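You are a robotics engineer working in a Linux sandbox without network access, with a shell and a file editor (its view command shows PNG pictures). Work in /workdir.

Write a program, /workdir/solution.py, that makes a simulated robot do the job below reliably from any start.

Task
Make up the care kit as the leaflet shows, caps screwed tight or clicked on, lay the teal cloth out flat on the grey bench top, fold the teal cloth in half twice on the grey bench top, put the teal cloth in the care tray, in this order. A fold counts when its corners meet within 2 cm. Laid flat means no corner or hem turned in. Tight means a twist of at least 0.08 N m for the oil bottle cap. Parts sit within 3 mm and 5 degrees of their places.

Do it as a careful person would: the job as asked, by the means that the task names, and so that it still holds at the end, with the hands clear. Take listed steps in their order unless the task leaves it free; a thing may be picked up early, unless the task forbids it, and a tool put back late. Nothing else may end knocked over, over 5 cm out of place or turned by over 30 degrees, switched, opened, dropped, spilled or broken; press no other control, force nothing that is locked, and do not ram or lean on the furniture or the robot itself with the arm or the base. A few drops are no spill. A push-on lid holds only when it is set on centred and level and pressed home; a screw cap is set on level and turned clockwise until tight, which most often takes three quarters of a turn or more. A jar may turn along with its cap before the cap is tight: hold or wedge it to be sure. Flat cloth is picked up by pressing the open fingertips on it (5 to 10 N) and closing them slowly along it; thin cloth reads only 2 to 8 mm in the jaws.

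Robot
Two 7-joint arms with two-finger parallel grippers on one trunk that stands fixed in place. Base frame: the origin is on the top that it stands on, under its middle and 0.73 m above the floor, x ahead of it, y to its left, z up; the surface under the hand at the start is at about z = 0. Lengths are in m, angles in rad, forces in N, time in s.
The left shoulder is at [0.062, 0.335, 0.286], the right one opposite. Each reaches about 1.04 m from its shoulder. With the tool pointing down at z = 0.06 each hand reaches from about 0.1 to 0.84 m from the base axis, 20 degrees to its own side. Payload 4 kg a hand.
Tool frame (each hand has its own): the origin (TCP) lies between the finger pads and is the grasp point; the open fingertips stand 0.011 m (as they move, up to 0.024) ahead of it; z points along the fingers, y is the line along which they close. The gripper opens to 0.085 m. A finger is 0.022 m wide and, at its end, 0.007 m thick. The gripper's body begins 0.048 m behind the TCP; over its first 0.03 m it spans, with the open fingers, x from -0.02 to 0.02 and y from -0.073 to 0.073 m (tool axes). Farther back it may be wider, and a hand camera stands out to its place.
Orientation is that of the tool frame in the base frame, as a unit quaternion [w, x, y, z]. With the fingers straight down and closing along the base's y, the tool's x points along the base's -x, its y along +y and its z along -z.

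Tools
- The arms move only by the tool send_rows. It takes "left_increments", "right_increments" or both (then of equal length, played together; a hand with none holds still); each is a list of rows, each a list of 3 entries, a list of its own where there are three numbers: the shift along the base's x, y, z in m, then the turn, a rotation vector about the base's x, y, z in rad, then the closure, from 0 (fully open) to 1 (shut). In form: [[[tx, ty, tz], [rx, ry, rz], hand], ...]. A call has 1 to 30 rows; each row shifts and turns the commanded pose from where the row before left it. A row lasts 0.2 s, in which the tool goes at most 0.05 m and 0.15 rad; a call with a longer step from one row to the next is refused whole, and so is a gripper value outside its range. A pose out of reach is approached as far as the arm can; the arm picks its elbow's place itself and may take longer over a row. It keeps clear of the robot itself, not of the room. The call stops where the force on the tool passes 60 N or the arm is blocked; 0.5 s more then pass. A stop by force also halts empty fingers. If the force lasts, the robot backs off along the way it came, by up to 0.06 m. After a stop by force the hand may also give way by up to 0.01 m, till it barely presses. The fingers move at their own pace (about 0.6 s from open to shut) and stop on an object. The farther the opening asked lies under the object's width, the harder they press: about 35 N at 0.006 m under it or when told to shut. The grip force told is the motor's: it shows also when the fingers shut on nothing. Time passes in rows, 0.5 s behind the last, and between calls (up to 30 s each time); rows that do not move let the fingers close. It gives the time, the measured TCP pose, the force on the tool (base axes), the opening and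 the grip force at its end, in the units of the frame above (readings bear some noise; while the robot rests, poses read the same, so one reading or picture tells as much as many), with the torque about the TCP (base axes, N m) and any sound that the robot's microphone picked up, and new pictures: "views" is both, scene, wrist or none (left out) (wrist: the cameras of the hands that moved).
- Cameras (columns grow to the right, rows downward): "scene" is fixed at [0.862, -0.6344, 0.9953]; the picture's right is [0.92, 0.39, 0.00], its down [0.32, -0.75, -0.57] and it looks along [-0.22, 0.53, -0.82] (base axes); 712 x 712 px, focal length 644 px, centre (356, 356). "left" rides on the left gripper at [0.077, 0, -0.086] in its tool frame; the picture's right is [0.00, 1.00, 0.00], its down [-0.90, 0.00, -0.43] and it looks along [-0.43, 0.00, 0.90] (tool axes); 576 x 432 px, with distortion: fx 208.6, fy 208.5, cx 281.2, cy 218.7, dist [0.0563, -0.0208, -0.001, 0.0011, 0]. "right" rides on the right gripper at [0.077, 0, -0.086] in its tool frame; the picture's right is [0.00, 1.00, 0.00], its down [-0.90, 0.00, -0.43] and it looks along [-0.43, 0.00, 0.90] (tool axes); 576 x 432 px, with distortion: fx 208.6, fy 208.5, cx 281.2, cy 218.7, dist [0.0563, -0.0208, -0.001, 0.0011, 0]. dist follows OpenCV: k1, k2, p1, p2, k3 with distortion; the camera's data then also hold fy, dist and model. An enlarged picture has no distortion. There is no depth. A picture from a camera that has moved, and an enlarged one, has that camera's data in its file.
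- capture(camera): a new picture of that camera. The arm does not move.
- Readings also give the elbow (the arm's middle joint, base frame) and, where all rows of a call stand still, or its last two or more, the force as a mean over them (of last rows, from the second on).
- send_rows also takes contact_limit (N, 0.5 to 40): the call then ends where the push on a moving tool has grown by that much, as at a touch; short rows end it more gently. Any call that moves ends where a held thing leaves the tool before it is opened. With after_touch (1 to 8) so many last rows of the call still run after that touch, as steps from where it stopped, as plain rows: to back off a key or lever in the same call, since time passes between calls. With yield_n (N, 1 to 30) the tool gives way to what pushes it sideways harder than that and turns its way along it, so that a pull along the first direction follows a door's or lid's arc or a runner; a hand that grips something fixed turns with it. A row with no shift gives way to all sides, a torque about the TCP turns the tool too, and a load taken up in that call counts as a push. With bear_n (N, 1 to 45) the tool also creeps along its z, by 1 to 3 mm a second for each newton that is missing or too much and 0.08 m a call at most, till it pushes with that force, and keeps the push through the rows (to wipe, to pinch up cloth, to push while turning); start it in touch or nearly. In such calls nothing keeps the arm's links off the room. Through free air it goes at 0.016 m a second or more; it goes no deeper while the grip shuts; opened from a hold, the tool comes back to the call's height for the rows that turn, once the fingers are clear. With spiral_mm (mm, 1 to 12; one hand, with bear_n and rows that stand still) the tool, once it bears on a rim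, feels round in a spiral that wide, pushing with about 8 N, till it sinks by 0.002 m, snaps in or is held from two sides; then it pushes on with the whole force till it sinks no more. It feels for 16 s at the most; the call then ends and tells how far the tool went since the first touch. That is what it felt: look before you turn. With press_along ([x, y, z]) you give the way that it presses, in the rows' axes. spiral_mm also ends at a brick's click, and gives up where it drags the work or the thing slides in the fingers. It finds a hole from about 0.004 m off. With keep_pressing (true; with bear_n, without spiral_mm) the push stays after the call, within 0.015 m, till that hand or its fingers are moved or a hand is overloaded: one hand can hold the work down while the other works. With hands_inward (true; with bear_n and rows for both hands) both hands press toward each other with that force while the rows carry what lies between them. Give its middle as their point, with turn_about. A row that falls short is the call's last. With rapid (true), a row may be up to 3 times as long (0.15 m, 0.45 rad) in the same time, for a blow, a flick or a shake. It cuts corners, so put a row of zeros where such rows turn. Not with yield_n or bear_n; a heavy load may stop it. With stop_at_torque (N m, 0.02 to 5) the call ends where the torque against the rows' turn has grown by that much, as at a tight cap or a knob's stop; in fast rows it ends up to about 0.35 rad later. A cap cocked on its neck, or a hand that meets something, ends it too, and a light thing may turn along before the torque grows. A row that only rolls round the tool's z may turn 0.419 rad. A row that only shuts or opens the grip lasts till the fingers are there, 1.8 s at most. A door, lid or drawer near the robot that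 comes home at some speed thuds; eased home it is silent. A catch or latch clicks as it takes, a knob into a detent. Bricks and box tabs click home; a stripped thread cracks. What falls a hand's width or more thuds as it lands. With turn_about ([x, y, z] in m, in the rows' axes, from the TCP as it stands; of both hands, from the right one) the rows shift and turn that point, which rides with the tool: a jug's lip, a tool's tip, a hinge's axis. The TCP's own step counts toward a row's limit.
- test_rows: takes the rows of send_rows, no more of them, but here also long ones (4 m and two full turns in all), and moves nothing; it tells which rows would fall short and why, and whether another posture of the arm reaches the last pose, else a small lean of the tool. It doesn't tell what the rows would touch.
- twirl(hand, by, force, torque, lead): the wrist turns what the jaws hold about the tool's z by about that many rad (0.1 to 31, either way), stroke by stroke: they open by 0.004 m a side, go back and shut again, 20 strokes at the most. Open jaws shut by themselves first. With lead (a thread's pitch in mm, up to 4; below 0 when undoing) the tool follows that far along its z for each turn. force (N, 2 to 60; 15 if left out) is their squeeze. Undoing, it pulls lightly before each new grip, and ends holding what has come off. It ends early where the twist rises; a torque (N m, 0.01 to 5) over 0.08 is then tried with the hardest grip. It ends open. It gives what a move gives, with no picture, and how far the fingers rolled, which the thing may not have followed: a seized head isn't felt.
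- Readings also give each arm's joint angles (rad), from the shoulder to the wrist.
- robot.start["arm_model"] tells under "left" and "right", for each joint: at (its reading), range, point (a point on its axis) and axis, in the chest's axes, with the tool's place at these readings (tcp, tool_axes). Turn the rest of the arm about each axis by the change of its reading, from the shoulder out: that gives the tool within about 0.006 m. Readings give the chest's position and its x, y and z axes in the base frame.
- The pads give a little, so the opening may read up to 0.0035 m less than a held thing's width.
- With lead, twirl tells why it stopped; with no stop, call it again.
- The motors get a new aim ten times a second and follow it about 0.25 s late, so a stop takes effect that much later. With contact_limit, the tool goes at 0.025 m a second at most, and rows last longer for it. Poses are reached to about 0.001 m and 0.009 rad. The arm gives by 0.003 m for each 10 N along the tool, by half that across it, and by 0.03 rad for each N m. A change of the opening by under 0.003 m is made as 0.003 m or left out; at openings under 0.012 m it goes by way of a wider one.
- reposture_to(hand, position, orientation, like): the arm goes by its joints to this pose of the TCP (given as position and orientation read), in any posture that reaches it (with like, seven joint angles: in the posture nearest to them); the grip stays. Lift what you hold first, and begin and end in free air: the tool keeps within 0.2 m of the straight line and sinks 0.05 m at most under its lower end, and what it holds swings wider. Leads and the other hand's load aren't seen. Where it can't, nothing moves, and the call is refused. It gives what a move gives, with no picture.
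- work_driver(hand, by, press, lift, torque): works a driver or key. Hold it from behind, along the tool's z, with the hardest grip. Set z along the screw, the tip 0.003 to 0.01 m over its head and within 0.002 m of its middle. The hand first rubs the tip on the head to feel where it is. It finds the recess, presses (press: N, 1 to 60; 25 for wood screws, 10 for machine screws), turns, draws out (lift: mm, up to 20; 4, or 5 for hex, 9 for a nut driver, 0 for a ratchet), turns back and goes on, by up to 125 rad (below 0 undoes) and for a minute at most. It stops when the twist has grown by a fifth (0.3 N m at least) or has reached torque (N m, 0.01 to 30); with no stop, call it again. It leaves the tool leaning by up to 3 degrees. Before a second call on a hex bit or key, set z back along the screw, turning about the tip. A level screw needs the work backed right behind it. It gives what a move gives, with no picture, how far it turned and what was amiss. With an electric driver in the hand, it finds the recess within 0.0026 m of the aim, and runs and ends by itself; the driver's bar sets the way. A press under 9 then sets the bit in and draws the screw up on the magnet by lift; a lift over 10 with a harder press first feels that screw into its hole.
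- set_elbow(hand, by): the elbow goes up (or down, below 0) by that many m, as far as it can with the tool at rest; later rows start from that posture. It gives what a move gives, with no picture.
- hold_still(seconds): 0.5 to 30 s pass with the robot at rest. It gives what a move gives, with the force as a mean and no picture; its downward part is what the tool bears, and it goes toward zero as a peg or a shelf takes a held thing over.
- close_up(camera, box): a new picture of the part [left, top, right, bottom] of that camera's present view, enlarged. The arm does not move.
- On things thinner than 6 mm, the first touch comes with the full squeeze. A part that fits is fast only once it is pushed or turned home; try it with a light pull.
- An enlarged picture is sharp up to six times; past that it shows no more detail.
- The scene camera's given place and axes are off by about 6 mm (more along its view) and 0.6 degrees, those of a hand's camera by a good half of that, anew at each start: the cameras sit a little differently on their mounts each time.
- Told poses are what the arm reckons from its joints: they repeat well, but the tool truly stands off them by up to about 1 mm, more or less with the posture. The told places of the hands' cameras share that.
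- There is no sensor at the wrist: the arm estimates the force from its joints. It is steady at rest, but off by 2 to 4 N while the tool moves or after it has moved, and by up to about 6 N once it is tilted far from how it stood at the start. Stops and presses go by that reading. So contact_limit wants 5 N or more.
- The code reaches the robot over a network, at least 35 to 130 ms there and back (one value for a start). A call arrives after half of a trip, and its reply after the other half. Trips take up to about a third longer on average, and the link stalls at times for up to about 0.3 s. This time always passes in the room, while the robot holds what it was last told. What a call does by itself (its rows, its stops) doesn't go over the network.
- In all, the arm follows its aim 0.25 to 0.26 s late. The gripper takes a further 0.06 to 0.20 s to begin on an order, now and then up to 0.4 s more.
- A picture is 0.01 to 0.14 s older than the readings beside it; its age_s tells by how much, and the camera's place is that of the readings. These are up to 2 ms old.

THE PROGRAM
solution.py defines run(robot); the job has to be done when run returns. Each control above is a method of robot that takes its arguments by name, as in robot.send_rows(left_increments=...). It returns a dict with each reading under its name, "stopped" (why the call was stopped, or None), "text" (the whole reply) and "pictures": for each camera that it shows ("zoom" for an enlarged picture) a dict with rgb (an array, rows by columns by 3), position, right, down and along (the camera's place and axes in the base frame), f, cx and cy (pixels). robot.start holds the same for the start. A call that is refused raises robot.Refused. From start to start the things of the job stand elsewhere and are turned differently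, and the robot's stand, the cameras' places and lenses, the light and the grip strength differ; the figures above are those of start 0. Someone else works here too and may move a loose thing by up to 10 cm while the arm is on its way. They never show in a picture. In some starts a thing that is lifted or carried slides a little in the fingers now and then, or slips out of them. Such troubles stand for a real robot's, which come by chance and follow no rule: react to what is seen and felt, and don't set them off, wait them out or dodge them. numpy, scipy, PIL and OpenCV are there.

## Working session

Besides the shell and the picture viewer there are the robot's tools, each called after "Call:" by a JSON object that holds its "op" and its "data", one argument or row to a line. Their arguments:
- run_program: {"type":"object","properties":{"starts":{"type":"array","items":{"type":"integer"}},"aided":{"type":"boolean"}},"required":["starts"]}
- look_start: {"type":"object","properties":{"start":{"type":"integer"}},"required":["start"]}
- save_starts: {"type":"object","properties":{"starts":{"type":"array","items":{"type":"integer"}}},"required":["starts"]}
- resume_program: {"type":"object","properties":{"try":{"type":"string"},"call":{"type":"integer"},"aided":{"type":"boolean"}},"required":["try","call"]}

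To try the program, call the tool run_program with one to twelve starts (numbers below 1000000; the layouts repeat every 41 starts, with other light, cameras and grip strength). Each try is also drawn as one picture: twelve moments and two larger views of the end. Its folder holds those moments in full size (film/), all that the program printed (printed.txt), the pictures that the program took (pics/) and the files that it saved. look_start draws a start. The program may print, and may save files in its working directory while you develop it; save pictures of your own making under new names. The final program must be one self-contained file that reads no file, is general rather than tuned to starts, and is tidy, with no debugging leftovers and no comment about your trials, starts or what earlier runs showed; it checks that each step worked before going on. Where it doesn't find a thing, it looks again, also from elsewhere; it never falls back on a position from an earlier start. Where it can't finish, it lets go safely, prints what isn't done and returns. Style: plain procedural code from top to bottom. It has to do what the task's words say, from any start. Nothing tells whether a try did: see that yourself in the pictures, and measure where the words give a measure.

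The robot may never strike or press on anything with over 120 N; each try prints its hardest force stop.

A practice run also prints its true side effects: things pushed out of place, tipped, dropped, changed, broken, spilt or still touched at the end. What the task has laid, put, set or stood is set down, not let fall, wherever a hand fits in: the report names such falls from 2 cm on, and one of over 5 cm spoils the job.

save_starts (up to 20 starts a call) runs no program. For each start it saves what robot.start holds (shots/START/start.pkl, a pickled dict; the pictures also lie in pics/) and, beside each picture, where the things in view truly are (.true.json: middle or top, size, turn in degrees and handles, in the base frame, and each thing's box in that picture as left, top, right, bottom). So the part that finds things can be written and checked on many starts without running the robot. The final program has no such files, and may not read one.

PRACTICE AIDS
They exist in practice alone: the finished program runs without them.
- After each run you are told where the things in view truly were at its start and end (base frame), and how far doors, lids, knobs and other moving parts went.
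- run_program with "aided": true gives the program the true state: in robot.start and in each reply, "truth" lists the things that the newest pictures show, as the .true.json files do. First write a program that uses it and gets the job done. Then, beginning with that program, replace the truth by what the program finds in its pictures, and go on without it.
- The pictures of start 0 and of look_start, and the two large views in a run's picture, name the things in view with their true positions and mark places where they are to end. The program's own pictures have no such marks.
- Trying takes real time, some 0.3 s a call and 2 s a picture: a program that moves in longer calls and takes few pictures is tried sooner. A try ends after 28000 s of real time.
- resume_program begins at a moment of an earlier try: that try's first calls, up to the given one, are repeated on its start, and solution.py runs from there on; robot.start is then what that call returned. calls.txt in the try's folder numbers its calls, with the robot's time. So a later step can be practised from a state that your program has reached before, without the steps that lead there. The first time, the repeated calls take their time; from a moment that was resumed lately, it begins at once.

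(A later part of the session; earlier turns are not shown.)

```bash
cd /workdir && cat src/c_cloth.py
```

```text
# ---------------------------------------------------------------- seeing the cloth

CLOTH = 0.293
EDGE = 0.739
BOTH_SIDES = dict(left=(0.065, 0.122), right=(0.065, -0.122))


def free_middle():
    """The middle of the bench between the leaflet, the front edge and the tray."""
    c, R = S["tray"]
    return vec(0.548, min(-0.03, (c + np.vstack(TRAY_PIECES) @ R.T)[:, 1].min() - 0.19), 0)


def outline(v, centre, z):
    """The cloth's outline, counterclockwise with a point every millimetre."""
    mask, _ = plan_view(v, centre, 0.45, z, image=tinted(v, "cloth"))
    mask = cv2.morphologyEx((mask > 0.5).astype(np.uint8), cv2.MORPH_CLOSE, np.ones((5, 5), np.uint8))
    contours, _ = cv2.findContours(mask, cv2.RETR_EXTERNAL, cv2.CHAIN_APPROX_NONE)
    if not contours or max(map(cv2.contourArea, contours)) < 3000:
        return None
    P = (max(contours, key=cv2.contourArea)[:, 0, ::-1] + 0.5) * 0.001 - 0.45 + centre[:2]
    P = ndimage.gaussian_filter1d(P if spread(P) > 0 else P[::-1], 1.2, axis=0, mode="wrap")
    way = np.r_[0, np.cumsum(np.linalg.norm(np.roll(P, -1, 0) - P, axis=1))]
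    steps = np.arange(0, way[-1], 0.001)
    S["dbg"] = v
    return np.column_stack([np.interp(steps, way[:-1], P[:, 0]), np.interp(steps, way[:-1], P[:, 1]), 0 * steps])


def spread(P):
    """The share of the open cloth's area that an outline encloses."""
    return float(np.sum(P[:, 0] * np.roll(P[:, 1], -1) - P[:, 1] * np.roll(P[:, 0], -1))) / 2 / CLOTH ** 2


def part_hands():
    """Takes each hand to its own side, one at a time; by the joints where the straight way is barred."""
    for h in HANDS:
        high = at(S[h]["p"], max(S[h]["p"][2], 0.2))
        go(h, high, leaned(h, high, S[h]["R"]))
    for h in ("right", "left", "right"):
        if not done(go(h, vec(0.45, 0.45 * SIDE_OF[h], 0.33), down(-np.pi))):
            by_joints(h)


def look_at_cloth(centre=None, z=0.003):
    """The outline from above; looks again from elsewhere while the cloth is not wholly in view."""
    centre = free_middle() if centre is None else centre
    for shift in (0.25, -0.15, 0.4, 0):
        R = down(-np.pi, -0.11)
        p = hand_for_eye("left", vec(min(centre[0] + 0.025, 0.59), centre[1], 0.43), R)
        legs = ({h: (at(S[h]["p"], max(S[h]["p"][2], 0.2)),) for h in HANDS},
                {"left": (p, leaned("left", p, R, span=0.7), OPEN), "right": (vec(0.42, -0.45, 0.28), down(-np.pi), OPEN)})
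        if not done(move(*legs)):
            part_hands()
            move(legs[1])
        v = snap("left", centre, 0.29, 0.0)
        P = outline(v, centre, z)
        if P is not None and in_picture(v, project(v, P), 6).all():
            S["lies_at"] = P.mean(0)
            S["dbgP"] = P
            return P
        centre = free_middle() + shift * EY if P is None else P.mean(0)
    raise Failed("the cloth was not found")


def turning(P, reach):
    before, after = P - np.roll(P, reach, 0), np.roll(P, -reach, 0) - P
    return np.arctan2(np.cross(before, after)[:, 2], (before * after).sum(1))


def vertices(P):
    turn = turning(P, 10) + turning(P, 22)
    return np.flatnonzero((turn == ndimage.maximum_filter1d(turn, 31, mode="wrap")) & (turn > 1.1))


def inward(P, i):
    return unit(unit(P[i - 40] - P[i]) + unit(P[(i + 40) % len(P)] - P[i]))


def four_sides(P):
    """Fits four straight sides to an outline. Gives their corners, counterclockwise, and how far it strays from them."""
    u = heading(np.radians(cv2.minAreaRect((P[:, :2] * 1000).astype(np.float32))[2]))
    w = np.cross(EZ, u)
    ends = [int(np.argmax(P @ d)) for d in (u + w, w - u, -u - w, u - w)]
    normals, offsets = [], []
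    for i, j in zip(ends, ends[1:] + ends[:1]):
        side = P[(i + np.arange((j - i) % len(P) + 2)) % len(P), :2]
        dx, dy, x, y = cv2.fitLine((1000 * side).astype(np.float32), cv2.DIST_L1, 0, 0.01, 0.01)[:, 0]
        normal = vec(dy, -dx) * np.sign(vec(dx, dy) @ (side[-1] - side[0]))
        normals.append(normal)
        offsets.append(normal @ vec(x, y) / 1000)
    normals, offsets = np.array(normals), np.array(offsets)
    K = np.array([at(np.linalg.lstsq(normals[[k - 1, k]], offsets[[k - 1, k]], rcond=None)[0], 0) for k in range(4)])
    return K, float(abs((P[:, :2] @ normals.T - offsets).max(1)).max())


def sides_of(K):
    return np.linalg.norm(np.roll(K, -1, 0) - K, axis=1)


def lies_flat(P, slack):
    """Whether the outline has the open cloth's sides and corners, but for so much."""
    K, stray = four_sides(P)
    cut = np.linalg.norm(P[:, None] - K, axis=2).min(0)
    trace("FLAT", slack, spread(P), sides_of(K), cut, stray)
    return sides_of(K).min() > CLOTH - 0.004 - slack and cut.max() < 0.75 * slack and stray < 0.005 + 0.5 * slack


def hems(P, trailing):
    """Scored pairs of the outline's vertices, the likeliest ends of a hem first: sharp, square, a hem apart and trailing."""
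    found, corners = [], vertices(P)
    sharp, skew = np.minimum(turning(P, 8), 1.4), abs(turning(P, 20) - 1.5)
    behind = ((P @ trailing).max() - P @ trailing) / np.ptp(P @ trailing)
    for i, j in itertools.permutations(corners, 2):
        run = (i + np.arange((j - i) % len(P) + 1)) % len(P)
        if 0.13 < norm(P[j] - P[i]) < CLOTH + 0.015 and len(run) < 420:
            bulge = np.ptp(P[run] @ np.cross(EZ, unit(P[j] - P[i])))
            passed = sum(max(0, sharp[k] - 0.8) for k in corners if k in run[1:-1])
            score = 1.9 * sharp[[i, j]].min() - 0.8 * skew[[i, j]].sum() - 1.4 * behind[[i, j]].min() - 17 * bulge
            found.append((score - 0.01 * abs(len(run) - 1000 * CLOTH) - 0.4 * passed, i, j))
    return [hem for hem in sorted(found, reverse=True) if hem[0] > -1.5]


def well_on(P, p, step, closing, bite):
    """Steps on from p till both fingertips stand on the cloth; gives that place and the line to close along."""
    contour = (1000 * P[:, :2]).astype(np.float32)

    def depth(q):
        fingers = [1000 * (q + side * closing * (bite / 2 + 0.0035))[:2] for side in (-1, 1)]
        return min(7, *(cv2.pointPolygonTest(contour, tuple(finger), True) for finger in fingers))
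    return max((p + t * step for t in np.arange(0, 0.055, 0.001)), key=depth), closing


# ---------------------------------------------------------------- handling the cloth

def tips(h):
    return S[h]["p"] + reach_of_tips(S[h]["gap"]) * S[h]["R"][:, 2]


def holds(h):
    return 0.0006 < S[h]["gap"] < 0.02


def yaw_range(h, p):
    """The yaws that the last wrist joint allows at p, with some room."""
    middle = bearing(p - shoulder(h)) - np.pi * SIDE_OF[h]
    return middle - 2.72, middle + 2.72


def tips_at(h, p, yaw, gap=0.0, lean=0 * EZ, level=True):
    """The pose with the fingertips at p, leaned as asked and as the reach needs; level keeps the fingers at one height."""
    R = rot(lean) @ down(np.clip(yaw, *yaw_range(h, p)))
    R = leaned(h, p + 0.02 * EZ, R, R[:, 1] if level else None, 0.675)
    return p + EZ * 0.011 * abs(R[2, 0]) - reach_of_tips(gap) * R[:, 2], R, gap


def easy_yaw(h, p, closing, turn=0.0, later=None, outward=0 * EZ):
    """Of the two yaws that close the fingers along a line, the one that suits the wrist now and after a turn."""
    def cost(yaw):
        over = [abs(a - np.clip(a, *yaw_range(h, q))) for a, q in ((yaw, p), (yaw + turn, p if later is None else later))]
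        return 2 * over[0] + over[1] + heading(yaw) @ outward
    return min(bearing(closing) + np.pi * np.arange(-3.5, 4), key=cost)


def making_way(h, out, yaw, splay=0.0):
    """A lean round the closing line that splays a hand from its fellow, and takes the nearer one out of the other arm's way."""
    across = heading(yaw + np.pi / 2)
    return across * ((np.cross(EZ, out) * splay - 0.3 * SIDE_OF[h] * EX * min(out[0], 0) ** 2) @ across)


def fits(poses):
    """Whether hands in these poses are over the bench, in reach and clear of the things and of each other."""
    points = [p + 0.005 * EZ + hand_points(gap) @ R.T for p, R, gap in poses.values()]
    if len(points) == 2 and np.linalg.norm(points[0][:, None] - points[1], axis=2).min() < 0.02:
        return False
    if max(hand[:12, 0].max() for hand in points) > EDGE:
        return False
    return room(np.vstack(points), ["bench"]) > 0.006 and all(arm_span(h, p, R) < 0.695 for h, (p, R, _) in poses.items())


def arms_apart(poses):
    """How far, seen from above, either wrist keeps from the other arm."""
    wrists = {h: p - 0.31 * R[:, 2] for h, (p, R, _) in poses.items()}
    return min(np.linalg.norm((np.linspace(shoulder(h), wrists[h], 40) - wrists[other])[:, :2], axis=1).min()
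               for h, other in (HANDS, HANDS[::-1]))


def lean_of(poses):
    return max(np.arccos(-R[2, 2]) for _, R, _ in poses.values())


def handy(poses):
    """Whether both hands can work the cloth in these poses: about upright, and with their arms apart."""
    return lean_of(poses) < 0.45 and arms_apart(poses) > 0.095 and fits(poses)


def way_onto(poses):
    """Legs that turn the hands while they are high and well apart, and then set them down."""
    return [{h: (p + vec(0, 0.08 * SIDE_OF[h], 0.17), R, gap) for h, (p, R, gap) in poses.items()},
            {h: (p + 0.07 * EZ, R, gap) for h, (p, R, gap) in poses.items()}, poses]


def raise_elbow():
    """Keeps the left upper arm above the leaflet."""
    note(S["robot"].set_elbow(hand="left", by=0.15))


def lift_off(hands):
    move({h: (S[h]["p"] + 0.08 * EZ,) for h in hands}, {h: (S[h]["p"] + vec(0, 0.05 * SIDE_OF[h], 0.19),) for h in hands})


def unpinch(slides, gap):
    """Opens the fingers while they press and slide, so that they smooth the pleats out, and lifts off."""
    move({**{h: () for h in slides}, "rows": 2},
         {**{h: (S[h]["p"] + slide, None, gap) for h, slide in slides.items()}, "rows": round(gap / 0.008), "ease": True},
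         {"rows": 1}, bear_n=5)
    lift_off(slides)


def pinch(poses, slides, force=7):
    """Presses the open fingers on the cloth, shuts them slowly as the hands slide, and lets go unless each then holds."""
    if not done(move(*way_onto(poses))):
        return False
    bite = max(gap for _, _, gap in poses.values())
    steps = [{h: (p + slides[h] * (1 - gap / bite), None, gap) for h, (p, _, _) in poses.items()}
             for gap in (*np.linspace(bite, 0.015, round(bite / 0.006 - 1.5)), 0)]
    move({"rows": 3}, *steps, {"rows": 2}, bear_n=force)
    pressed = {h: (S[h]["p"] + 0.002 * EZ,) for h in poses}
    move({h: (S[h]["p"] + 0.014 * EZ,) for h in poses}, {"rows": 1})
    trace("GAPS", [S[h]["gap"] for h in poses], [S[h]["force"] for h in poses], bite, force)
    if all(map(holds, poses)):
        return True
    move(pressed)
    unpinch({h: -slide for h, slide in slides.items()}, bite)
    return False


def laying(way, end, length, run_up=0.056):
    """A way to lay so much hanging cloth down, and the pinches' path for it as points and speeds."""
    steps = ((length + run_up, length + 0.026, 0.12), (length - 0.03 + run_up / 2, length - 0.029, 0.24),
             (0.045 + run_up / 7, 0.042, 0.18), (0.013, 0.012, 0.14) if length < 0.2 else (-0.002, 0.026, 0.14), (0, 0, 0.05))
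    return way, [(end - back * way + z * EZ, speed) for back, z, speed in steps]


def scraping(y):
    """As laying, but the trailing hem is drawn over the bench's front edge, which turns its curled corners out."""
    steps = ((-0.089, 0.29, 0.15), (0.026, 0.29, 0.12), (0.026, 0.205, 0.12), (-0.119, 0.186, 0.2), (-0.184, 0.123, 0.2),
             (-0.219, 0.045, 0.2), (-0.326, 0.03, 0.14), (-0.324, 0.004, 0.05))
    return -EX, [(vec(EDGE + x, y, z), speed) for x, z, speed in steps]


def grip_pose(stroke, h, p, turn=0.0, gap=0.0, level=True):
    yaw = stroke["yaws"][h] + turn
    lean = making_way(h, SIDE_OF[h] * heading(stroke["line"] + turn), yaw, stroke["splay"])
    return tips_at(h, p, yaw, gap, lean + stroke["tilt"] * np.cross(EZ, rot(EZ * turn) @ stroke["closings"][h]), level)


def abreast(stroke, middle, share=1.0, speed=0.18):
    """A leg that brings the two pinches either side of middle, with a share of the stroke's turn made."""
    turn, level = share * stroke["turn"], share == 0 or middle[2] < 0.04 and stroke["presses"]
    half = heading(stroke["line"] + turn) * stroke["span"] / 2
    return {"speed": speed, **{h: grip_pose(stroke, h, middle + side * half, turn, 0.0, level) for h, side in SIDE_OF.items()}}


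def plan_stroke(holds_on, goals, bite, z=0.003, sided=False, presses=False, tilt=0.0):
    """Plans to pinch the cloth with both hands and lay it down elsewhere, the pinched edge leading.

    holds_on: choices of two grips, each a point and the line to close along, and of the side that is to lead.
    goals: choices of the way to lay it, with the path. sided: the inner fingers stay put as the outer ones close.
    presses: the fingers are to press as they open again. tilt: the outer fingers stand lower, beside the cloth.
    """
    strokes = []
    for (grips, outer), order, (way, path) in itertools.product(holds_on, (1, -1), goals):
        ends, closings = zip(*grips[::order])
        line, span = np.pi / 2 + wrap(bearing(ends[0] - ends[1]) - np.pi / 2), norm(ends[0] - ends[1])
        outer = heading(line + np.pi / 2) * np.sign(outer @ heading(line + np.pi / 2))
        turn = wrap(bearing(way) - bearing(outer))
        if max(abs(line - np.pi / 2), abs(line + turn - np.pi / 2)) > 2.05:
            continue
        stroke = dict(line=line, turn=turn, way=way, path=path, bite=bite, presses=presses, tilt=tilt,
                      splay=0.09 * (span < 0.17), closings={}, yaws={}, poses={})
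        for h, p, closing in zip(HANDS, ends, closings):
            out = SIDE_OF[h] * heading(line)
            later = path[-1][0] + rot(EZ * turn) @ out * span / 2
            stroke["closings"][h] = -closing if closing @ out < -0.3 else closing
            stroke["yaws"][h] = easy_yaw(h, p, closing, turn, later, out * (4 if stroke["splay"] else 0.1))
            stroke["poses"][h] = grip_pose(stroke, h, p + z * EZ, gap=bite)
        gathered = sum(abs(closing @ heading(line)) for closing in closings) * bite / 2
        share = sided * min(1, max(span - 0.156, 0.002) / (gathered + 1e-6))
        stroke["slides"] = {h: -share * closing * bite / 2 for h, closing in stroke["closings"].items()}
        stroke.update(start=(sum(ends) + sum(stroke["slides"].values())) / 2, gathered=gathered,
                      span=max(span - gathered, min(span, 0.157)) - 0.004)
        if handy(stroke["poses"]):
            lean, apart = lean_of(stroke["poses"]), arms_apart(stroke["poses"])
            strokes.append((abs(turn) + 3 * lean + 0.5 * abs(line + turn - np.pi / 2) + 20 * max(0, 0.15 - apart), stroke))
    for cost, stroke in sorted(strokes, key=lambda s: s[0]):
        marks = [abreast(stroke, at(p, max(p[2], 0.055))) for p, _ in (stroke["path"][1], stroke["path"][-1])]
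        if reachable(*way_onto(stroke["poses"]), abreast(stroke, at(stroke["start"], 0.15), 0), *marks):
            trace("STROKE", cost, np.degrees([stroke["line"], stroke["turn"], *stroke["yaws"].values()]).round(), stroke["span"], stroke["way"], len(stroke["path"]))
            return stroke
    if strokes:
        trace("NOSTROKE", len(strokes))
    return None


def pull_taut(stroke, limit):
    """Draws the hands slowly apart, up to a span or till the cloth is taut, and leaves it just so."""
    for _ in range(4):
        span = norm(tips("left") - tips("right"))
        if span > limit - 0.004 or not all(map(holds, HANDS)):
            break
        before = S["right"]["force"][1] - S["left"]["force"][1]
        rows = int((limit - span) / 0.004) + 1
        move({**{h: (S[h]["p"] + side * EY * (limit - span) / 2,) for h, side in SIDE_OF.items()}, "rows": rows}, contact_limit=3.5)
        if S["right"]["force"][1] - S["left"]["force"][1] > max(before + 2, 3):
            span = norm(tips("left") - tips("right")) - 0.008
            break
    trace("SPAN", stroke["span"], limit, span, S["left"]["force"], S["right"]["force"])
    stroke["span"] = span


def put_down(stroke, back):
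    """Ends a stroke that went wrong, where it began or where it was to end, with both hands empty."""
    trace("PUTDOWN", back)
    raise_elbow()
    middle = (tips("left") + tips("right")) / 2
    if back or middle[2] < 0.17 and norm((middle - stroke["start"])[:2]) < 0.015:
        legs = [abreast(stroke, at(stroke["start"], z), 0) for z in (max(middle[2], 0.15 * back), 0.012)]
    else:
        legs = [abreast(stroke, stroke["path"][-1][0] + 0.012 * EZ)]
    any(done(move(*legs)) for _ in range(3))
    move({h: (None, None, stroke["bite"]) for h in HANDS})
    lift_off(HANDS)


def lift_and_lay(stroke, limit=0.0, over=0.0):
    """Lifts what is pinched, widens it up to a limit and lays it along the stroke's path; tells whether that went through."""
    start, (first, speed), (end, _) = stroke["start"], stroke["path"][0], stroke["path"][-1]
    midway = at(end + 0.55 * (first - end), first[2] + over)
    legs = [abreast(stroke, at(start, z), 0, 0.15) for z in (0.03, min(midway[2], 0.15))]
    legs += [abreast(stroke, at(start + t * (midway - start), midway[2]), t) for t in (0.33, 0.67, 1)]
    if done(move(*legs)) and all(map(holds, HANDS)):
        if limit > stroke["span"]:
            pull_taut(stroke, limit)
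        if done(move(abreast(stroke, first, 1, speed), {"rows": 3})) and all(map(holds, HANDS)):
            trace("stage", "hang", at(first, first[2] / 2), first[2] / 2 + 0.1)
            if done(move(*[abreast(stroke, p, 1, speed) for p, speed in stroke["path"][1:]])):
                S["trailing"] = -stroke["way"]
                trace("stage", "laid", end - 0.08 * stroke["way"], 0.2)
                return True
    put_down(stroke, over > 0)
    return False


# ---------------------------------------------------------------- opening, folding and stowing the cloth

def brush_out(P):
    """Brushes each corner that is turned in outward, with shut fingers just above the cloth; gives the outline then."""
    K = four_sides(P)[0]
    cuts = np.linalg.norm(P[:, None] - K, axis=2).min(0)
    for corner, cut in zip(K[cuts > 0.01], cuts[cuts > 0.01]):
        out = unit(corner - K.mean(0))
        for h in HANDS:
            yaw = easy_yaw(h, corner, out)
            first, last = ({h: tips_at(h, corner + way * out + 0.0035 * EZ, yaw)} for way in (-2 * cut - 0.022, 0.004))
            if all(fits(poses) and lean_of(poses) < 0.3 for poses in (first, last)):
                trace("BRUSH", h, corner, cut)
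                go(*(("left", vec(0.45, 0.4, 0.33)) if h == "right" else ("right", vec(0.42, -0.45, 0.28))))
                move(*way_onto(first), {**last, "speed": 0.05})
                lift_off([h])
                break
    if cuts.max() > 0.01:
        P = look_at_cloth()
        show(P, [], "brushed")
    return P


def smooth_out(P):
    """Strokes two corners at a time flat and draws them apart, as long as a side or a diagonal is short."""
    tried = []
    for _ in range(7):
        if P[:, 0].min() < 0.368 and slide(corners_from(P, EX)[1], free_middle() + EX * CLOTH / 2, BOTH_SIDES, 0.0):
            P = look_at_cloth()
            show(P, [], "centred")
        K = four_sides(P)[0]
        C, ins = P[np.linalg.norm(P[:, None] - K, axis=2).argmin(0)], np.array([unit(K.mean(0) - corner) for corner in K])
        if not lies_flat(P, 0.036) or np.linalg.norm(C - K, axis=1).max() > 0.012:
            break
        pulls = [(CLOTH - norm(C[k] - C[k - 1]), k, k - 1) for k in range(4)]
        pulls += [((norm(K[k + 1] - K[k - 1]) - norm(K[k] - K[k + 2])) / 2, k, k + 2) for k in (0, 1)]
        for short, i, j in sorted(pulls, reverse=True):
            mark = np.r_[K[i] + K[j], abs(K[i] - K[j]), 0.3 * np.sign(np.prod((K[i] - K[j])[:2])) * (j - i == 2)]
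            if short < 0.006:
                return P
            if sum(norm(mark - other) < 0.1 for other in tried) > (short > 0.012):
                continue
            tried.append(mark)
            legs, outs = stroking(C[[i, j]], ins[[i, j]])
            trace("SMOOTH", short, i, j, bool(legs))
            if legs and done(move(*legs)):
                pull = min(short, 0.03) / 2 + 0.003 * (j - i != 2)
                move({"rows": 3}, {**{h: (S[h]["p"] + out * pull,) for h, out in outs.items()}, "speed": 0.025}, bear_n=5)
                lift_off(HANDS)
                P = look_at_cloth()
                show(P, [], "smoothed")
                break
        else:
            break
    return P


def stroking(corners, ins):
    """Legs that stroke shut fingers out to two corners, just above the cloth, and for each hand the way out from the other."""
    leftward = vec(-0.3 * np.sign(corners[:, 1].sum()), 1, 0)
    for order in sorted(([0, 1], [1, 0]), key=lambda order: -corners[order[0]] @ leftward):
        outs = {h: side * unit(np.subtract(*corners[order])) for h, side in SIDE_OF.items()}
        yaws = {h: easy_yaw(h, p, outs[h]) for h, p in zip(HANDS, corners[order])}
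        first, last = ({h: tips_at(h, p + 0.004 * EZ, yaws[h], 0.0, making_way(h, outs[h], yaws[h]))
                        for h, p in zip(HANDS, (corners + inset * ins)[order])} for inset in (0.036, 0.014))
        legs = [*way_onto(first), {**last, "speed": 0.05}]
        if outs["left"][1] > -0.45 and handy(last) and reachable(*legs):
            return legs, outs
    return None, None


def by_one_hand(grips, bite, force):
    """Hangs the cloth from the first of these grips that suits a hand and draws it out on the free bench; tells whether it held."""
    options = [{h: tips_at(h, at(p, 0.006 + 0.008 * in_compartment(p)), easy_yaw(h, p, closing), bite)}
               for (p, closing), h in itertools.product(grips, HANDS[::-1])]
    poses = next(filter(fits, sorted(options, key=lambda poses: lean_of(poses) > 0.3)), None)
    if not poses:
        return False
    (h, (p, _, _)), = poses.items()
    show(S["dbgP"], [p], "one")
    if h == "right":
        go("left", vec(0.4, 0.55, 0.33))
    if not pinch(poses, {h: 0 * EZ}, force):
        return False
    middle, yaw = free_middle() - 0.02 * EX, yaw_of(S[h]["R"])
    later = easy_yaw(h, p, S[h]["R"][:, 1], outward=-9 * heading(yaw))
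    first, last = (-0.2, 0.12) if h == "left" else (0.17, -0.13 if S[h]["gap"] > 0.003 else -0.21)
    move(*[{h: tips_at(h, q, later, level=False), "speed": 0.18}
           for q in (at(p, 0.3), middle + vec(0, first, 0.38), middle + vec(0, last, 0.015))])
    go(h, gap=0.04)
    lift_off([h])
    S["trailing"] = -SIDE_OF[h] * EY
    return True


def by_a_point(P, attempt):
    """Grips for one hand on the points that stick out farthest."""
    points = sorted(vertices(P), key=lambda k: -norm(P[k] - P.mean(0)) + 0.3 * P[k, 1] + 0.03 * np.sin(attempt * k))
    return [well_on(P, P[k], inward(P, k), inward(P, k), 0.052) for k in (*points, *range(0, len(P), 50))]


def peel():
    """Draws a folded cloth open by its top layer, which a narrow pinch inside the loose corner takes alone."""
    P = look_at_cloth(S["lies_at"])
    K, stray = four_sides(P)
    if spread(P) < 0.6 and stray < 0.025:
        k = np.argmax(K @ S["loose"])
        sides = unit(K[k - 1] - K[k]), unit(K[k - 3] - K[k])
        grips = [(K[k] + inset * sum(sides), side) for inset in (0.037, 0.05, 0.07) for side in sides]
        trace("PEEL", K[k])
        any(by_one_hand(grips, bite, force) for bite, force in ((0.036, 5), (0.042, 6), (0.05, 7)))


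def by_the_ends(P, bite):
    """Grips on the far ends of a heap. One keeps well beside the corner there, so that the two flaps hang unequal."""
    few = np.arange(0, len(P), 4)
    far = np.linalg.norm(P[few, None] - P[few], axis=2)
    i, j = sorted(few[list(np.unravel_index(np.argmax(far), far.shape))], key=lambda k: P[k] @ S["trailing"])
    tip = np.argmax(turning(P, 8) * (np.linalg.norm(P - P[j], axis=1) < 0.08))
    beside = np.argmax(np.linalg.norm(P - P[i], axis=1) * (np.linalg.norm(P - P[tip], axis=1) > 0.07))
    head = well_on(P, P[i], inward(P, i), -inward(P, i), bite)
    goals = [laying(way, free_middle() + 0.098 * way + vec(0, -0.04, 0.004), 0.262, 0.046) for way in (EX, -EX)]
    for k in (beside, j) if turning(P, 8)[tip] > 0.95 else (j,):
        along = unit(P[(k + 20) % len(P)] - P[k - 20])
        into = np.cross(EZ, along)
        for closing in (along, -into) if turning(P, 20)[k] < 0.8 else (-into, along):
            grips = [head, well_on(P, P[k] + 0.015 * into, into, closing, bite)]
            yield [(grips, side * np.cross(P[k] - P[i], EZ)) for side in (1, -1)], goals


def by_a_hem(P, bite, skip):
    """Grips on the ends of the likeliest hems, best closing along the hem and laid over the bench's edge."""
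    middle, found, options = free_middle(), hems(P, S["trailing"])[:4], []
    goals = (scraping(middle[1]), 0), (laying(EX, middle + vec(0.133, 0, 0.004), 0.262), 0.4 if spread(P) > 0.7 else 0.1)
    for rank, (score, i, j) in enumerate(found):
        u = unit(P[j] - P[i])
        w = np.cross(EZ, u)
        ends = [((well_on(P, P[k] + 0.015 * w, d, -d, bite), 0), (well_on(P, P[k] + 0.015 * d, w, -w, bite), 0.25))
                for k, d in ((i, u), (j, -u))]
        for choice in itertools.product(*ends, goals):
            (a, b, goal), costs = zip(*choice)
            options.append((sum(costs) - score + 9 * (rank < skip % len(found)), [([a, b], -w)], [goal]))
    return [option[1:] for option in sorted(options, key=lambda option: option[0])]


def open_cloth(patience):
    """Lifts and lays the cloth by its likeliest hem till it lies flat; gives its outline then.

    patience: how often it may lie nearly flat before a wrinkle is let pass.
    """
    heaped, best, stale, misses = True, 0.0, 0, 0
    for attempt in range(40):
        P = look_at_cloth()
        if lies_flat(P, 0.036):
            show(P, [], "near")
            P = smooth_out(brush_out(P))
            if lies_flat(P, 0.009 + 0.0015 * max(0, -patience)):
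                return P
            patience -= 1
        area = spread(P)
        if not misses:
            best, stale = (area, 0) if area > best + 0.06 else (best, stale + 1)
        heaped = heaped and area < 0.45 or area < 0.25
        bite = 0.052 if heaped else 0.04 + 0.006 * min(misses, 2)
        choices = by_the_ends(P, bite) if heaped else by_a_hem(P, bite, misses // 2)
        strokes = (plan_stroke(*choice, bite, sided=True, presses=True) for choice in choices)
        stuck = stale > (1 + 2 * (best > 0.7) if area < 0.68 else 5) or misses > 3
        stroke = None if stuck else next(filter(None, strokes), None)
        if not stroke:
            by_one_hand(by_a_point(P, attempt), 0.052, 7)
            heaped, best, stale, misses = True, 0.0, 0, 0
            continue
        show(P, [p for p, _, _ in stroke["poses"].values()], "ends" if heaped else "hem" if stroke["way"][0] > 0 else "scr")
        if not pinch(stroke["poses"], stroke["slides"]):
            misses += 1
            continue
        limit = CLOTH - 0.03 - 1.75 * stroke["gathered"] if area > 0.7 else 0.3
        stroke["span"] = max(min(0.155, stroke["span"]), min(stroke["span"], limit))
        if lift_and_lay(stroke, limit):
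            unpinch({h: rot(EZ * stroke["turn"]) @ d * (bite / 2 + 0.006) for h, d in stroke["closings"].items()}, bite)
        heaped, misses = False, 0
    raise Failed("the cloth would not lie flat")
```

```bash
cd /workdir && cat src/a_core.py src/e_run.py src/z_dev.py exp/g1.py cv.py
```

```text
import itertools

import numpy as np
import cv2
from scipy import ndimage
from scipy.optimize import least_squares
from scipy.spatial.transform import Rotation

HANDS = ("left", "right")
EX, EY, EZ = np.eye(3)
OPEN = 0.085
SIDE_OF = {"left": 1, "right": -1}
S = {}


class Failed(Exception):
    """A step could not be done."""


# ---------------------------------------------------------------- geometry

def vec(*a):
    return np.array(a, float)


def norm(v):
    return float(np.linalg.norm(v))


def unit(v):
    return np.asarray(v, float) / max(norm(v), 1e-12)


def rot(v):
    return cv2.Rodrigues(np.array(v, float))[0]


def rotvec(R):
    return Rotation.from_matrix(R).as_rotvec()


def wrap(a):
    return (a + np.pi) % (2 * np.pi) - np.pi


def heading(a):
    return vec(np.cos(a), np.sin(a), 0)


def bearing(v):
    return float(np.arctan2(v[1], v[0]))


def at(p, z):
    return vec(p[0], p[1], z)


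def frame(z, y):
    """Axes (as columns) with the given z and with y as near to the given one as can be."""
    z = unit(z)
    x = unit(np.cross(y, z))
    return np.column_stack([x, np.cross(z, x), z])


def down(yaw, lean=0.0):
    """Tool pointing down, its camera looking along the heading yaw; lean swings the fingers that way."""
    return frame(-EZ * np.cos(lean) + heading(yaw) * np.sin(lean), heading(yaw + np.pi / 2))


def yaw_of(R):
    return bearing(R[:, 1]) - np.pi / 2


# ---------------------------------------------------------------- motion

def note(reply):
    """Keeps the readings of a reply, and what was heard."""
    S["heard"] += " ".join(line for line in reply.get("text", "").split("\n") if line.startswith("heard"))
    for h in HANDS:
        if h + "_position" in reply:
            w, x, y, z = reply[h + "_orientation"]
            S[h].update(p=vec(*reply[h + "_position"]), R=Rotation.from_quat([x, y, z, w]).as_matrix(),
                        gap=reply[h + "_finger_gap"], force=vec(*reply[h + "_contact_force"]),
                        q=vec(*reply[h + "_joint angles"]), squeeze=reply[h + "_grip_force"], elbow=vec(*reply[h + "_elbow"]))
    return reply


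def resync(h):
    """Takes the measured pose as the commanded one."""
    S[h].update(aim=S[h]["p"].copy(), aim_R=S[h]["R"].copy())


def begin(robot):
    S.update(robot=robot, first=robot.start, left={}, right={}, scene={}, things={}, placed=[], held=None, heard="")
    note(robot.start)
    for h in HANDS:
        S[h]["grip"] = closure(S[h]["gap"])
        resync(h)


def closure(gap):
    return float(np.clip(1 - gap / OPEN, 0, 1))


def reach_of_tips(gap):
    """How far the fingertips stand ahead of the TCP."""
    return 0.024 - 0.013 * (gap / OPEN) ** 2.6


def shoulder(h):
    return vec(0.06, 0.33 * SIDE_OF[h], 0.286)


def turn_between(h, p0, R0, roll, p1, R1):
    """Splits a turn into a swing of the tool's z and a roll round it that the last wrist joint allows."""
    axis = np.cross(R0[:, 2], R1[:, 2])
    swing = unit(axis) * np.arctan2(norm(axis), R0[:, 2] @ R1[:, 2])
    twist = float(rotvec((rot(swing) @ R0).T @ R1)[2])
    swept = wrap(bearing(p1 - 0.31 * R1[:, 2] - shoulder(h)) - bearing(p0 - 0.31 * R0[:, 2] - shoulder(h)))
    ends = [(roll + SIDE_OF[h] * (t + swept), t) for t in (twist, twist - 2 * np.pi, twist + 2 * np.pi)]
    end, twist = min(ends, key=lambda e: 20 * max(0, abs(e[0]) - 3.0) + abs(e[1]))
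    return swing, twist, end


def roll_along(h, poses):
    """The largest angle of the last wrist joint, and all its turning, on a way through these poses."""
    p, R, roll = S[h]["aim"], S[h]["aim_R"], S[h]["q"][6]
    most, turns = 0.0, []
    for p1, R1 in poses:
        _, twist, roll = turn_between(h, p, R, roll, p1, R1)
        p, R, most = p1, R1, max(most, abs(roll))
        turns.append(abs(twist))
    return most, turns


def arm_span(h, p, R):
    """From the shoulder to the wrist."""
    return norm(p - 0.31 * R[:, 2] - shoulder(h))


def leaned(h, p, R, axis=None, span=0.69):
    """The axes R, leaned no more than it takes to reach p with a bent elbow."""
    if axis is None:
        axis = unit(np.cross(p - shoulder(h), EZ))
    options = [rot(axis * a) @ R for a in sorted(np.radians(np.arange(-40, 41, 2)), key=abs)]
    return min(options, key=lambda option: max(arm_span(h, p, option), span))


def rows_for(legs, coarse=False):
    """Poses for legs such as {"left": (position, axes, gap), "speed": m a second}; None keeps what is.

    With "direct" a hand rolls the short way whatever its wrist's angle; with "ease" its fingers move by degrees.
    """
    hands = [h for h in HANDS if any(h in leg for leg in legs)]
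    state = {h: [S[h]["aim"], S[h]["aim_R"], S[h]["grip"], S[h]["q"][6]] for h in hands}
    poses = {h: [] for h in hands}
    for leg in legs:
        parts, n = {}, leg.get("rows", 1)
        for h in hands:
            p0, R0, g0, roll = state[h]
            p1, R1, gap = (tuple(leg.get(h, ())) + (None,) * 3)[:3]
            p1, R1 = (p0 if p1 is None else vec(*p1)), (R0 if R1 is None else R1)
            g1 = g0 if gap is None else closure(gap)
            swing, twist, roll = turn_between(h, p0, R0, 0.0 if leg.get("direct") else roll, p1, R1)
            n = max(n, norm(p1 - p0) / (0.2 * leg.get("speed", 0.24)), np.hypot(norm(swing), twist) / 0.147)
            parts[h], state[h] = (p0, p1, R0, swing, twist, g0, g1), [p1, R1, g1, roll]
        n = int(np.ceil(min(n / 6, 4) if coarse else n - 1e-6))
        for h, (p0, p1, R0, swing, twist, g0, g1) in parts.items():
            for t in np.arange(1, n + 1) / n:
                g = g0 + t * (g1 - g0) if leg.get("ease") else g1
                poses[h].append((p0 + t * (p1 - p0), rot(t * swing) @ R0 @ rot(EZ * t * twist), g))
    return poses


def increments(poses):
    rows = {}
    for h, path in poses.items():
        before = [(S[h]["aim"], S[h]["aim_R"], 0)] + path
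        rows[h + "_increments"] = [[(p - p0).tolist(), rotvec(R @ R0.T).tolist(), float(np.clip(g, 0, 1))]
                                   for (p0, R0, _), (p, R, g) in zip(before, path)]
    return rows


def reachable(*legs):
    try:
        text = S["robot"].test_rows(**increments(rows_for(legs, coarse=True)))["text"]
    except S["robot"].Refused as refusal:
        text = "fall short " + str(refusal)
    trace("test", text)
    return "fall short" not in text


def miss(h):
    """How far the hand is from its commanded pose, a turn counting as the way it makes 0.15 m off."""
    return max(norm(S[h]["p"] - S[h]["aim"]), 0.15 * norm(rotvec(S[h]["R"] @ S[h]["aim_R"].T)))


def move(*legs, **options):
    """Plays the legs one after the other; gives the last reply, with "done" if nothing stopped them."""
    poses = rows_for(legs)
    count = len(next(iter(poses.values())))
    for first in range(0, count, 30):
        part = {h: path[first:first + 30] for h, path in poses.items()}
        reply = note(S["robot"].send_rows(**increments(part), **options))
        for h, path in part.items():
            S[h].update(zip(("aim", "aim_R", "grip"), path[-1]))
        if not reply["stopped"] and "bear_n" not in options and max(map(miss, part)) > 0.003:
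            reply = note(S["robot"].send_rows(**increments({h: path[-1:] for h, path in part.items()})))
        reply["done"] = not reply["stopped"] and ("bear_n" in options or max(map(miss, part)) < 0.014)
        trace("move", reply, poses)
        for h in part:
            if reply["stopped"] or "bear_n" in options or (miss(h) > 0.002 and norm(S[h]["force"]) < 8):
                resync(h)
        if not reply["done"]:
            break
    return reply


def done(reply):
    return reply["done"]


def go(h, p=None, R=None, gap=None, speed=0.24, **options):
    return move({h: (p, R, gap), "speed": speed}, **options)


# ---------------------------------------------------------------- pictures

def view_of(camera, pic):
    """A picture with its camera's place, corrected by what is known of the mount."""
    v = dict(rgb=pic["rgb"], camera=camera, f=pic["f"], fy=pic.get("fy", pic["f"]), cx=pic["cx"], cy=pic["cy"],
             dist=pic.get("dist"), told_p=vec(*pic["position"]),
             told_R=Rotation.from_matrix(np.column_stack([pic["right"], pic["down"], pic["along"]])).as_matrix())
    if camera in HANDS:
        v.update(tcp=S[camera]["p"].copy(), tool=S[camera]["R"].copy(), gap=S[camera]["gap"])
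    return mounted(v, S[camera].get("mount", np.zeros(6)))


def mounted(v, mount):
    return dict(v, p=v["told_p"] + v["told_R"] @ mount[:3], R=v["told_R"] @ rot(mount[3:]))


def project(v, points):
    q = (np.asarray(points, float) - v["p"]) @ v["R"]
    z = np.maximum(q[..., 2], 1e-3)
    x, y = q[..., 0] / z, q[..., 1] / z
    if v["dist"] is not None:
        k1, k2, p1, p2, _ = v["dist"]
        r2 = np.minimum(x * x + y * y, 3.0)
        s = 1 + k1 * r2 + k2 * r2 * r2
        x, y = x * s + 2 * p1 * x * y + p2 * (r2 + 2 * x * x), y * s + p1 * (r2 + 2 * y * y) + 2 * p2 * x * y
    return np.stack([v["f"] * x + v["cx"] - 0.5, v["fy"] * y + v["cy"] - 0.5], -1)


def ray(v, pixel):
    return unit(v["R"] @ vec((pixel[0] + 0.5 - v["cx"]) / v["f"], (pixel[1] + 0.5 - v["cy"]) / v["fy"], 1))


def camera_now(camera):
    """The camera's whole view as it stands now, without a picture."""
    first = S["first"]
    v = view_of(camera, first["pictures"][camera])
    if camera in HANDS:
        w, x, y, z = first[camera + "_orientation"]
        turn = S[camera]["R"] @ Rotation.from_quat([x, y, z, w]).as_matrix().T
        v["told_p"] = S[camera]["p"] + turn @ (v["told_p"] - vec(*first[camera + "_position"]))
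        v["told_R"] = turn @ v["told_R"]
    return mounted(v, np.zeros(6))


def snap(camera, centre, radius, height=None):
    """An enlarged picture of a ball round centre, or of a drum of that half height."""
    v = camera_now(camera)
    if height is None:
        across = frame(centre - v["p"], v["R"][:, 1])
        rim = [centre + radius * across @ heading(a) for a in np.arange(12) * np.pi / 6]
    else:
        rim = [centre + radius * heading(a) + EZ * z for a in np.arange(12) * np.pi / 6 for z in (-height, height)]
    uv = project(v, rim)
    size = vec(v["rgb"].shape[1], v["rgb"].shape[0])
    low, high = np.clip(uv.min(0), 0, size), np.clip(uv.max(0), 0, size)
    half = np.minimum(np.maximum((high - low) / 2, size / 12), size / 2)
    middle = np.clip((low + high) / 2, half, size - half)
    box = [int(round(b)) for b in (*(middle - half), *(middle + half))]
    reply = note(S["robot"].close_up(camera=camera, box=box))
    v = view_of(camera, reply["pictures"]["zoom"])
    trace("snap", reply, v)
    return v


def hand_for_eye(h, eye, R):
    """Where the TCP has to be for the hand's camera to be at eye."""
    return vec(*eye) - R @ vec(0.077, 0, -0.086)


def plan_view(v, centre, half, z=0.0, pitch=0.001, image=None):
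    """The picture redrawn on the level z: rows run along x, columns along y. Also gives what was in view."""
    n = int(round(2 * half / pitch))
    steps = (np.arange(n) + 0.5) * pitch - half
    x, y = np.meshgrid(centre[0] + steps, centre[1] + steps, indexing="ij")
    uv = project(v, np.stack([x, y, np.full_like(x, z)], -1)).astype(np.float32)
    image = v["rgb"] if image is None else image
    seen = cv2.remap(np.ones(image.shape[:2], np.uint8), uv[..., 0], uv[..., 1], cv2.INTER_NEAREST) > 0
    return cv2.remap(image, uv[..., 0], uv[..., 1], cv2.INTER_LINEAR), seen


# ---------------------------------------------------------------- the job

def run(robot):
    begin(robot)
    trace("begin", robot)
    to_do = ["make up the kit", "fold the cloth and put it in the tray"]
    try:
        ready_arms()
        make_kit()
        to_do.pop(0)
        put_cloth_away()
        to_do = ["check the kit at the end"]
        survey()
        if len(S["placed"]) < len(NAMES):
            raise Failed("no longer in place: " + ", ".join(name for name in NAMES if name not in S["placed"]))
        print("The kit is made up, and the cloth lies folded in the tray.")
    except (Failed, robot.Refused) as failure:
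        if S["held"] and holding(S["held"]):
            set_aside(S["held"])
        part_hands()
        print("Not done: %s (%s)." % ("; ".join(to_do), failure))
    trace("finish")

# ---- development helpers
import time, pickle, os
from PIL import Image
T0=time.time(); CNT=[0]; TRUTH={}
def fmt(x):
    if isinstance(x,np.ndarray): return str(np.round(x,4).tolist())
    if isinstance(x,(float,np.floating)): return str(round(float(x),4))
    if isinstance(x,(list,tuple)): return '('+' '.join(fmt(y) for y in x)+')'
    if isinstance(x,dict): return '{'+' '.join(str(k)+':'+fmt(y) for k,y in x.items())+'}'
    return str(x)
def log(*a):
    with open('log.txt','a') as f: f.write(' '.join(fmt(x) for x in a)+'\n')
def keep_truth(reply):
    for t in reply.get('truth') or []:
        TRUTH[t['name']+(' top' if 'top' in t and t['name']=='care tray' else '')]=t
def trace(kind,*a):
    if kind=='move':
        reply,poses=a; off={h:miss(h)>0.014 for h in poses}
        keep_truth(reply); S['clock']=reply['clock']
        extra=reply['text'].split('chest axes')[1].split('\n',1)[1:]
        log('  mv t=%.1f w=%d'%(reply['clock'],time.time()-T0),*[(h[0],len(poses[h]),S[h]['p'],'e',np.round(1000*(S[h]['p']-S[h]['aim']),1),'gap',S[h]['gap'],S[h]['squeeze'],'F',S[h]['force'],'q7',S[h]['q'][6],'el',round(S[h]['elbow'][2],3),'OFF' if off[h] else '') for h in poses],*[e[:400].replace('\n',' ') for e in extra if not e.startswith('stops so far') or reply['stopped']])
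    elif kind=='snap':
        reply,v=a
        keep_truth(reply)
        CNT[0]+=1; v['id']=CNT[0]
        ok,buf=cv2.imencode('.png',v['rgb'][...,::-1]); open('v%03d.png'%CNT[0],'wb').write(buf.tobytes())
        pickle.dump(dict({k:x for k,x in v.items() if k!='rgb'},truth=dict(TRUTH)),open('v%03d.pkl'%CNT[0],'wb'))
        log('  snap',CNT[0],v['camera'])
    elif kind=='test':
        if 'every row' not in a[0]: log('  test',a[0][:330].replace('\n',' '))
    elif kind=='found':
        n=a[0]; t=TRUTH.get(TN[n])
        if n not in S['things']: log('NOTFOUND',*a)
        else:
            c,R=S['things'][n]
            log('found',n,a[1],middle_of(n,c,R),'tilt %.1f yaw %.0f'%(np.degrees(np.arccos(min(1,R[2,2]))),np.degrees(bearing(R[:,0]))),*(('err',np.round(1000*(middle_of(n,c,R)-t['centre']),1),t['tilt'],t['yaw']) if t else ()))
    elif kind=='survey':
        log('SURVEY t=%d'%(time.time()-T0),[(n,np.round(np.array(off_seat(n))*(1000,1000,57),1)) for n in S['placed'][-1:] if n in S['things']])
    elif kind=='stage':
        snap('scene',a[1],a[2]); C=np.array(TRUTH['teal cloth']['own_corners']) if 'teal cloth' in TRUTH else None
        if C is not None: log('STAGE',a[0],CNT[0],np.round(1000*C).astype(int).tolist(),np.round(1000*np.sort([norm(C[i]-C[j]) for i in range(4) for j in range(i)])).astype(int).tolist())
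    elif kind=='way': S.setdefault('ways',[]).append(a)
    elif kind=='waysin': log('WAYSIN',[w for w in sorted(S.pop('ways'),key=lambda w:w[0])[:2]])
    elif kind=='begin': keep_truth(a[0].start); S['sid']=start_id(); S['wall']=4000
    elif kind=='finish':
        snap('scene',S['tray'][0],0.2); log('FINISH',S.get('clock'),time.time()-T0)
        for k,t in TRUTH.items():
            if k in TN.values() or k in ('care tray','teal cloth'): log('END',t)
    elif kind=='img':
        Image.fromarray(a[1]).save('d%03d_%s.png'%(CNT[0],a[0]))
    else: log(kind,*a)
IDS={(0.4754, 0.432, 0.3127): 0, (0.3919, 0.5143, 0.3505): 1, (0.4647, 0.5045, 0.2773): 2, (0.3949, 0.3744, 0.3131): 3, (0.4372, 0.4503, 0.3449): 4, (0.4168, 0.3496, 0.292): 5, (0.4627, 0.4927, 0.2627): 6, (0.4794, 0.5658, 0.2987): 7, (0.442, 0.4768, 0.2466): 8, (0.4069, 0.477, 0.3294): 9, (0.4994, 0.4907, 0.326): 10, (0.4241, 0.5352, 0.335): 11, (0.4317, 0.4536, 0.2793): 12, (0.516, 0.4579, 0.2992): 13, (0.4185, 0.4665, 0.3023): 14, (0.4406, 0.4909, 0.2819): 15, (0.4945, 0.5117, 0.2654): 16, (0.4664, 0.5258, 0.2838): 17, (0.2601, 0.7613, 0.2477): 18, (0.4245, 0.4613, 0.2662): 19, (0.4976, 0.4952, 0.251): 20, (0.4447, 0.4432, 0.2562): 21, (0.3929, 0.427, 0.3225): 22, (0.4583, 0.5027, 0.334): 23, (0.4159, 0.4688, 0.2643): 24, (0.4575, 0.5974, 0.2679): 25, (0.4112, 0.4731, 0.278): 26, (0.3949, 0.4362, 0.3239): 27, (0.4059, 0.4524, 0.288): 28, (0.3978, 0.3708, 0.3398): 29}
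def start_id(): return IDS.get(tuple(S["robot"].start["left_position"]),-1)

def dev_begin(robot):
    if 'left_position' not in robot.start or 'right_position' not in robot.start: robot.start.update(robot.hold_still(seconds=0.5))
    begin(robot); keep_truth(robot.start); S['sid']=start_id(); S['wall']=4000
    if not all(c in (robot.start.get('pictures') or {}) for c in ('left','right','scene')):
        pics={}
        for c in ('left','right','scene'):
            r=note(robot.capture(camera=c)); pics[c]=r['pictures'][c]; keep_truth(r)
        S['first']=dict(note(robot.hold_still(seconds=0.5)),pictures=pics)
    for h in HANDS:
        if S[h]['gap']<0.012: S[h]['grip']=1.0
class Enough(Failed): pass
def show(P,marks=(),text=''):
    v=S['dbg']; centre=at(P.mean(0),0); centre=free_middle() if centre[1]<0.15 else centre; half=0.24
    img,_=plan_view(v,centre,half,0.003); img=np.clip(img*(130/max(np.median(img[img>0]),1)),0,255).astype(np.uint8)
    def px(k): q=((vec(*k[:2])-centre[:2]+half)*1000).astype(int); return int(q[1]),int(q[0])
    t=TRUTH.get('teal cloth'); text='%d %s A%.2f'%(S['sid'],text,spread(P))
    for q in P[::6]: cv2.circle(img,px(q),1,(255,255,255),-1)
    if t:
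        for i,k in enumerate(t['own_corners']):
            cv2.circle(img,px(k),4,(255,0,0),2); cv2.putText(img,'%d'%i,(px(k)[0]+5,px(k)[1]),0,0.8,(255,255,0),2)
        C=np.array(t['own_corners']); d=np.sort([norm(C[i]-C[j]) for i in range(4) for j in range(i)])
        log('TRUTH',text,t['lies_open'],t['top_z'],'pairs',np.round(1000*d),t['own_corners']); text+=' o%.2f'%(t['lies_open'])
    for m in marks: cv2.circle(img,px(m),9,(255,255,255),3)
    img=np.ascontiguousarray(img[20:460]); cv2.putText(img,text,(3,435),0,0.9,(255,255,255),2)
    S['shown']=S.get('shown',0)+1
    trace('img','%02d_plan'%S['shown'],img)
    if (S.get('clock',0)>S.get('until',1e9) or time.time()-T0>S.get('wall',1e9)) and text.split()[1] in ('ends','hem','scr','one'): raise Enough()
def drawn(v,name,c,R):
    img=v['rgb'].copy(); P,n=edges_of(name)(c,R,v)
    for u in project(v,c+P@R.T):
        if in_picture(v,u): img[int(round(u[1])),int(round(u[0]))]=(0,255,0)
    return img
TN={OIL:'worktop oil bottle',SOAP:'wood soap bottle',TIN:'beeswax tin',OIL_CAP:'oil bottle cap',SOAP_CAP:'soap bottle cap',LID:'beeswax tin lid'}

def run_no():
    import re
    m=re.findall(r'(\d\d\d)_',os.getcwd()); return int(m[-1]) if m else -1

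def look_at_corner(corner, out):
    h = "right" if corner[1] < -0.17 else "left"
    R = down(np.pi / 2) if h == "right" else down(-np.pi)
    p = hand_for_eye(h, at(corner + 0.06 * out, 0.27), R)
    if h == "right":
        go("left", vec(0.45, 0.15, 0.3))
    go(h, p, leaned(h, p, R, span=0.68))
    return snap(h, corner, 0.045)

def lies_folded(P, length, loose, z, slack):
    K, stray = four_sides(P)
    over = np.sort(sides_of(K)) - (CLOTH / 2, CLOTH / 2, length, length)
    ks=[np.argmin(np.linalg.norm(K - p, axis=1)) for p in loose]
    tag='fold1' if length>0.2 else 'fold2' if z<0.01 else 'end'
    ids=[]
    for k in ks:
        v=snap("left", at(K[k],z), 0.04); ids.append([v['id']])
    for k,i in zip(ks,ids):
        v=look_at_corner(at(K[k],z), unit(K[k]-K.mean(0)) if length<0.2 else unit(unit(K[k]-K[k-1])+unit(K[k]-K[k-3]))); i.append(v['id'])
    if length>0.2: go("right", vec(0.42,-0.45,0.28), down(-np.pi))
    with open('corners.txt','a') as f: f.write(repr(dict(tag=tag,K=K.tolist(),ks=[int(k) for k in ks],ids=ids,z=z,loose=np.array(loose).tolist(),look=S['dbg']['id'],over=over.tolist(),stray=stray))+'\n')
    trace("FOLDED", spread(P), over, stray)
    if S['force_at']==tag: S['force_at']=None; return False
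    return (0.44<spread(P)<0.6) if length>0.2 else (0.2<spread(P)<0.32)

def run(robot):
    dev_begin(robot); S['wall']=2300
    S['force_at']=('end','fold1','end','fold2')[int(round(robot.start['left_position'][1]*1e4))%4]; log('FORCE',S['force_at'])
    try:
        ready_arms(); calibrate_left()
        S['things']={n:seat_of(n) for n in NAMES}
        put_cloth_away()
    except Enough: pass
    except Failed as e:
        log('FAILED',e); print('FAILED',e)
import sys,re,pickle,glob,numpy as np,cv2
from PIL import Image
exec(open('/workdir/solution.py').read())
def load(d,k):
    v=pickle.load(open(d+'/v%03d.pkl'%k,'rb')); v['rgb']=np.array(Image.open(d+'/v%03d.png'%k).convert('RGB')); return v
def cases(runs,tags):
  for run in runs:
    for d in sorted(glob.glob('/workdir/runs/%s_start*'%run),key=lambda d:int(d.split('start')[1])):
        try: L=open(d+'/corners.txt').read().strip().split('\n')
        except IOError: continue
        for l in L:
            c=eval(l,{'np':np})
            if c['tag'] in tags:
                for n,(k,ids) in enumerate(zip(c['ks'],c['ids'])):
                    vs=[load(d,i) for i in ids]; C=np.array(vs[0]['truth']['teal cloth']['own_corners']); K=np.array(c['K'])
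                    if c['tag']=='fold1': C=C[np.argsort(np.linalg.norm(C-K[k],axis=1))[:2]]
                    yield dict(c,run=run,d=d,s=d.split('start')[1],n=n,k=k,K=K,vs=vs,C=C,mx=1000*max(norm(a-b) for a in C for b in C))
if __name__=='__main__':
    ims=[]; N=300; which=int(sys.argv[2]); side=sys.argv[3]
    for c in cases(sys.argv[4:],sys.argv[1].split(',')):
        if side!='-' and c['n']!=int(side): continue
        v=c['vs'][which]; C=c['C']; m=np.median(C,0); half=0.04
        im,_=plan_view(v,m,half,c['z'],2*half/N)
        im=np.clip(im*(110/np.median(im[...,1])),0,255).astype(np.uint8)
        for p in C:
            u=project(v,p[None])[0]; r=ray(v,u); q=v['p']+r*(c['z']-v['p'][2])/r[2]; q=((q-m)[:2]+half)*N/2/half
            cv2.circle(im,(int(q[1]),int(q[0])),2,(255,0,0),-1); cv2.putText(im,'%d'%round(1000*p[2]),(int(q[1])+4,int(q[0])),0,0.35,(255,255,255),1)
        cv2.putText(im,'%s %s %s %d'%(c['run'],c['s'],c['tag'],c['mx']),(3,14),0,0.5,(255,255,0),1); ims.append(im)
    while len(ims)%6: ims.append(0*ims[0])
    Image.fromarray(np.vstack([np.hstack(ims[i:i+6]) for i in range(0,len(ims),6)])).save('/workdir/tmp/m.png')
```

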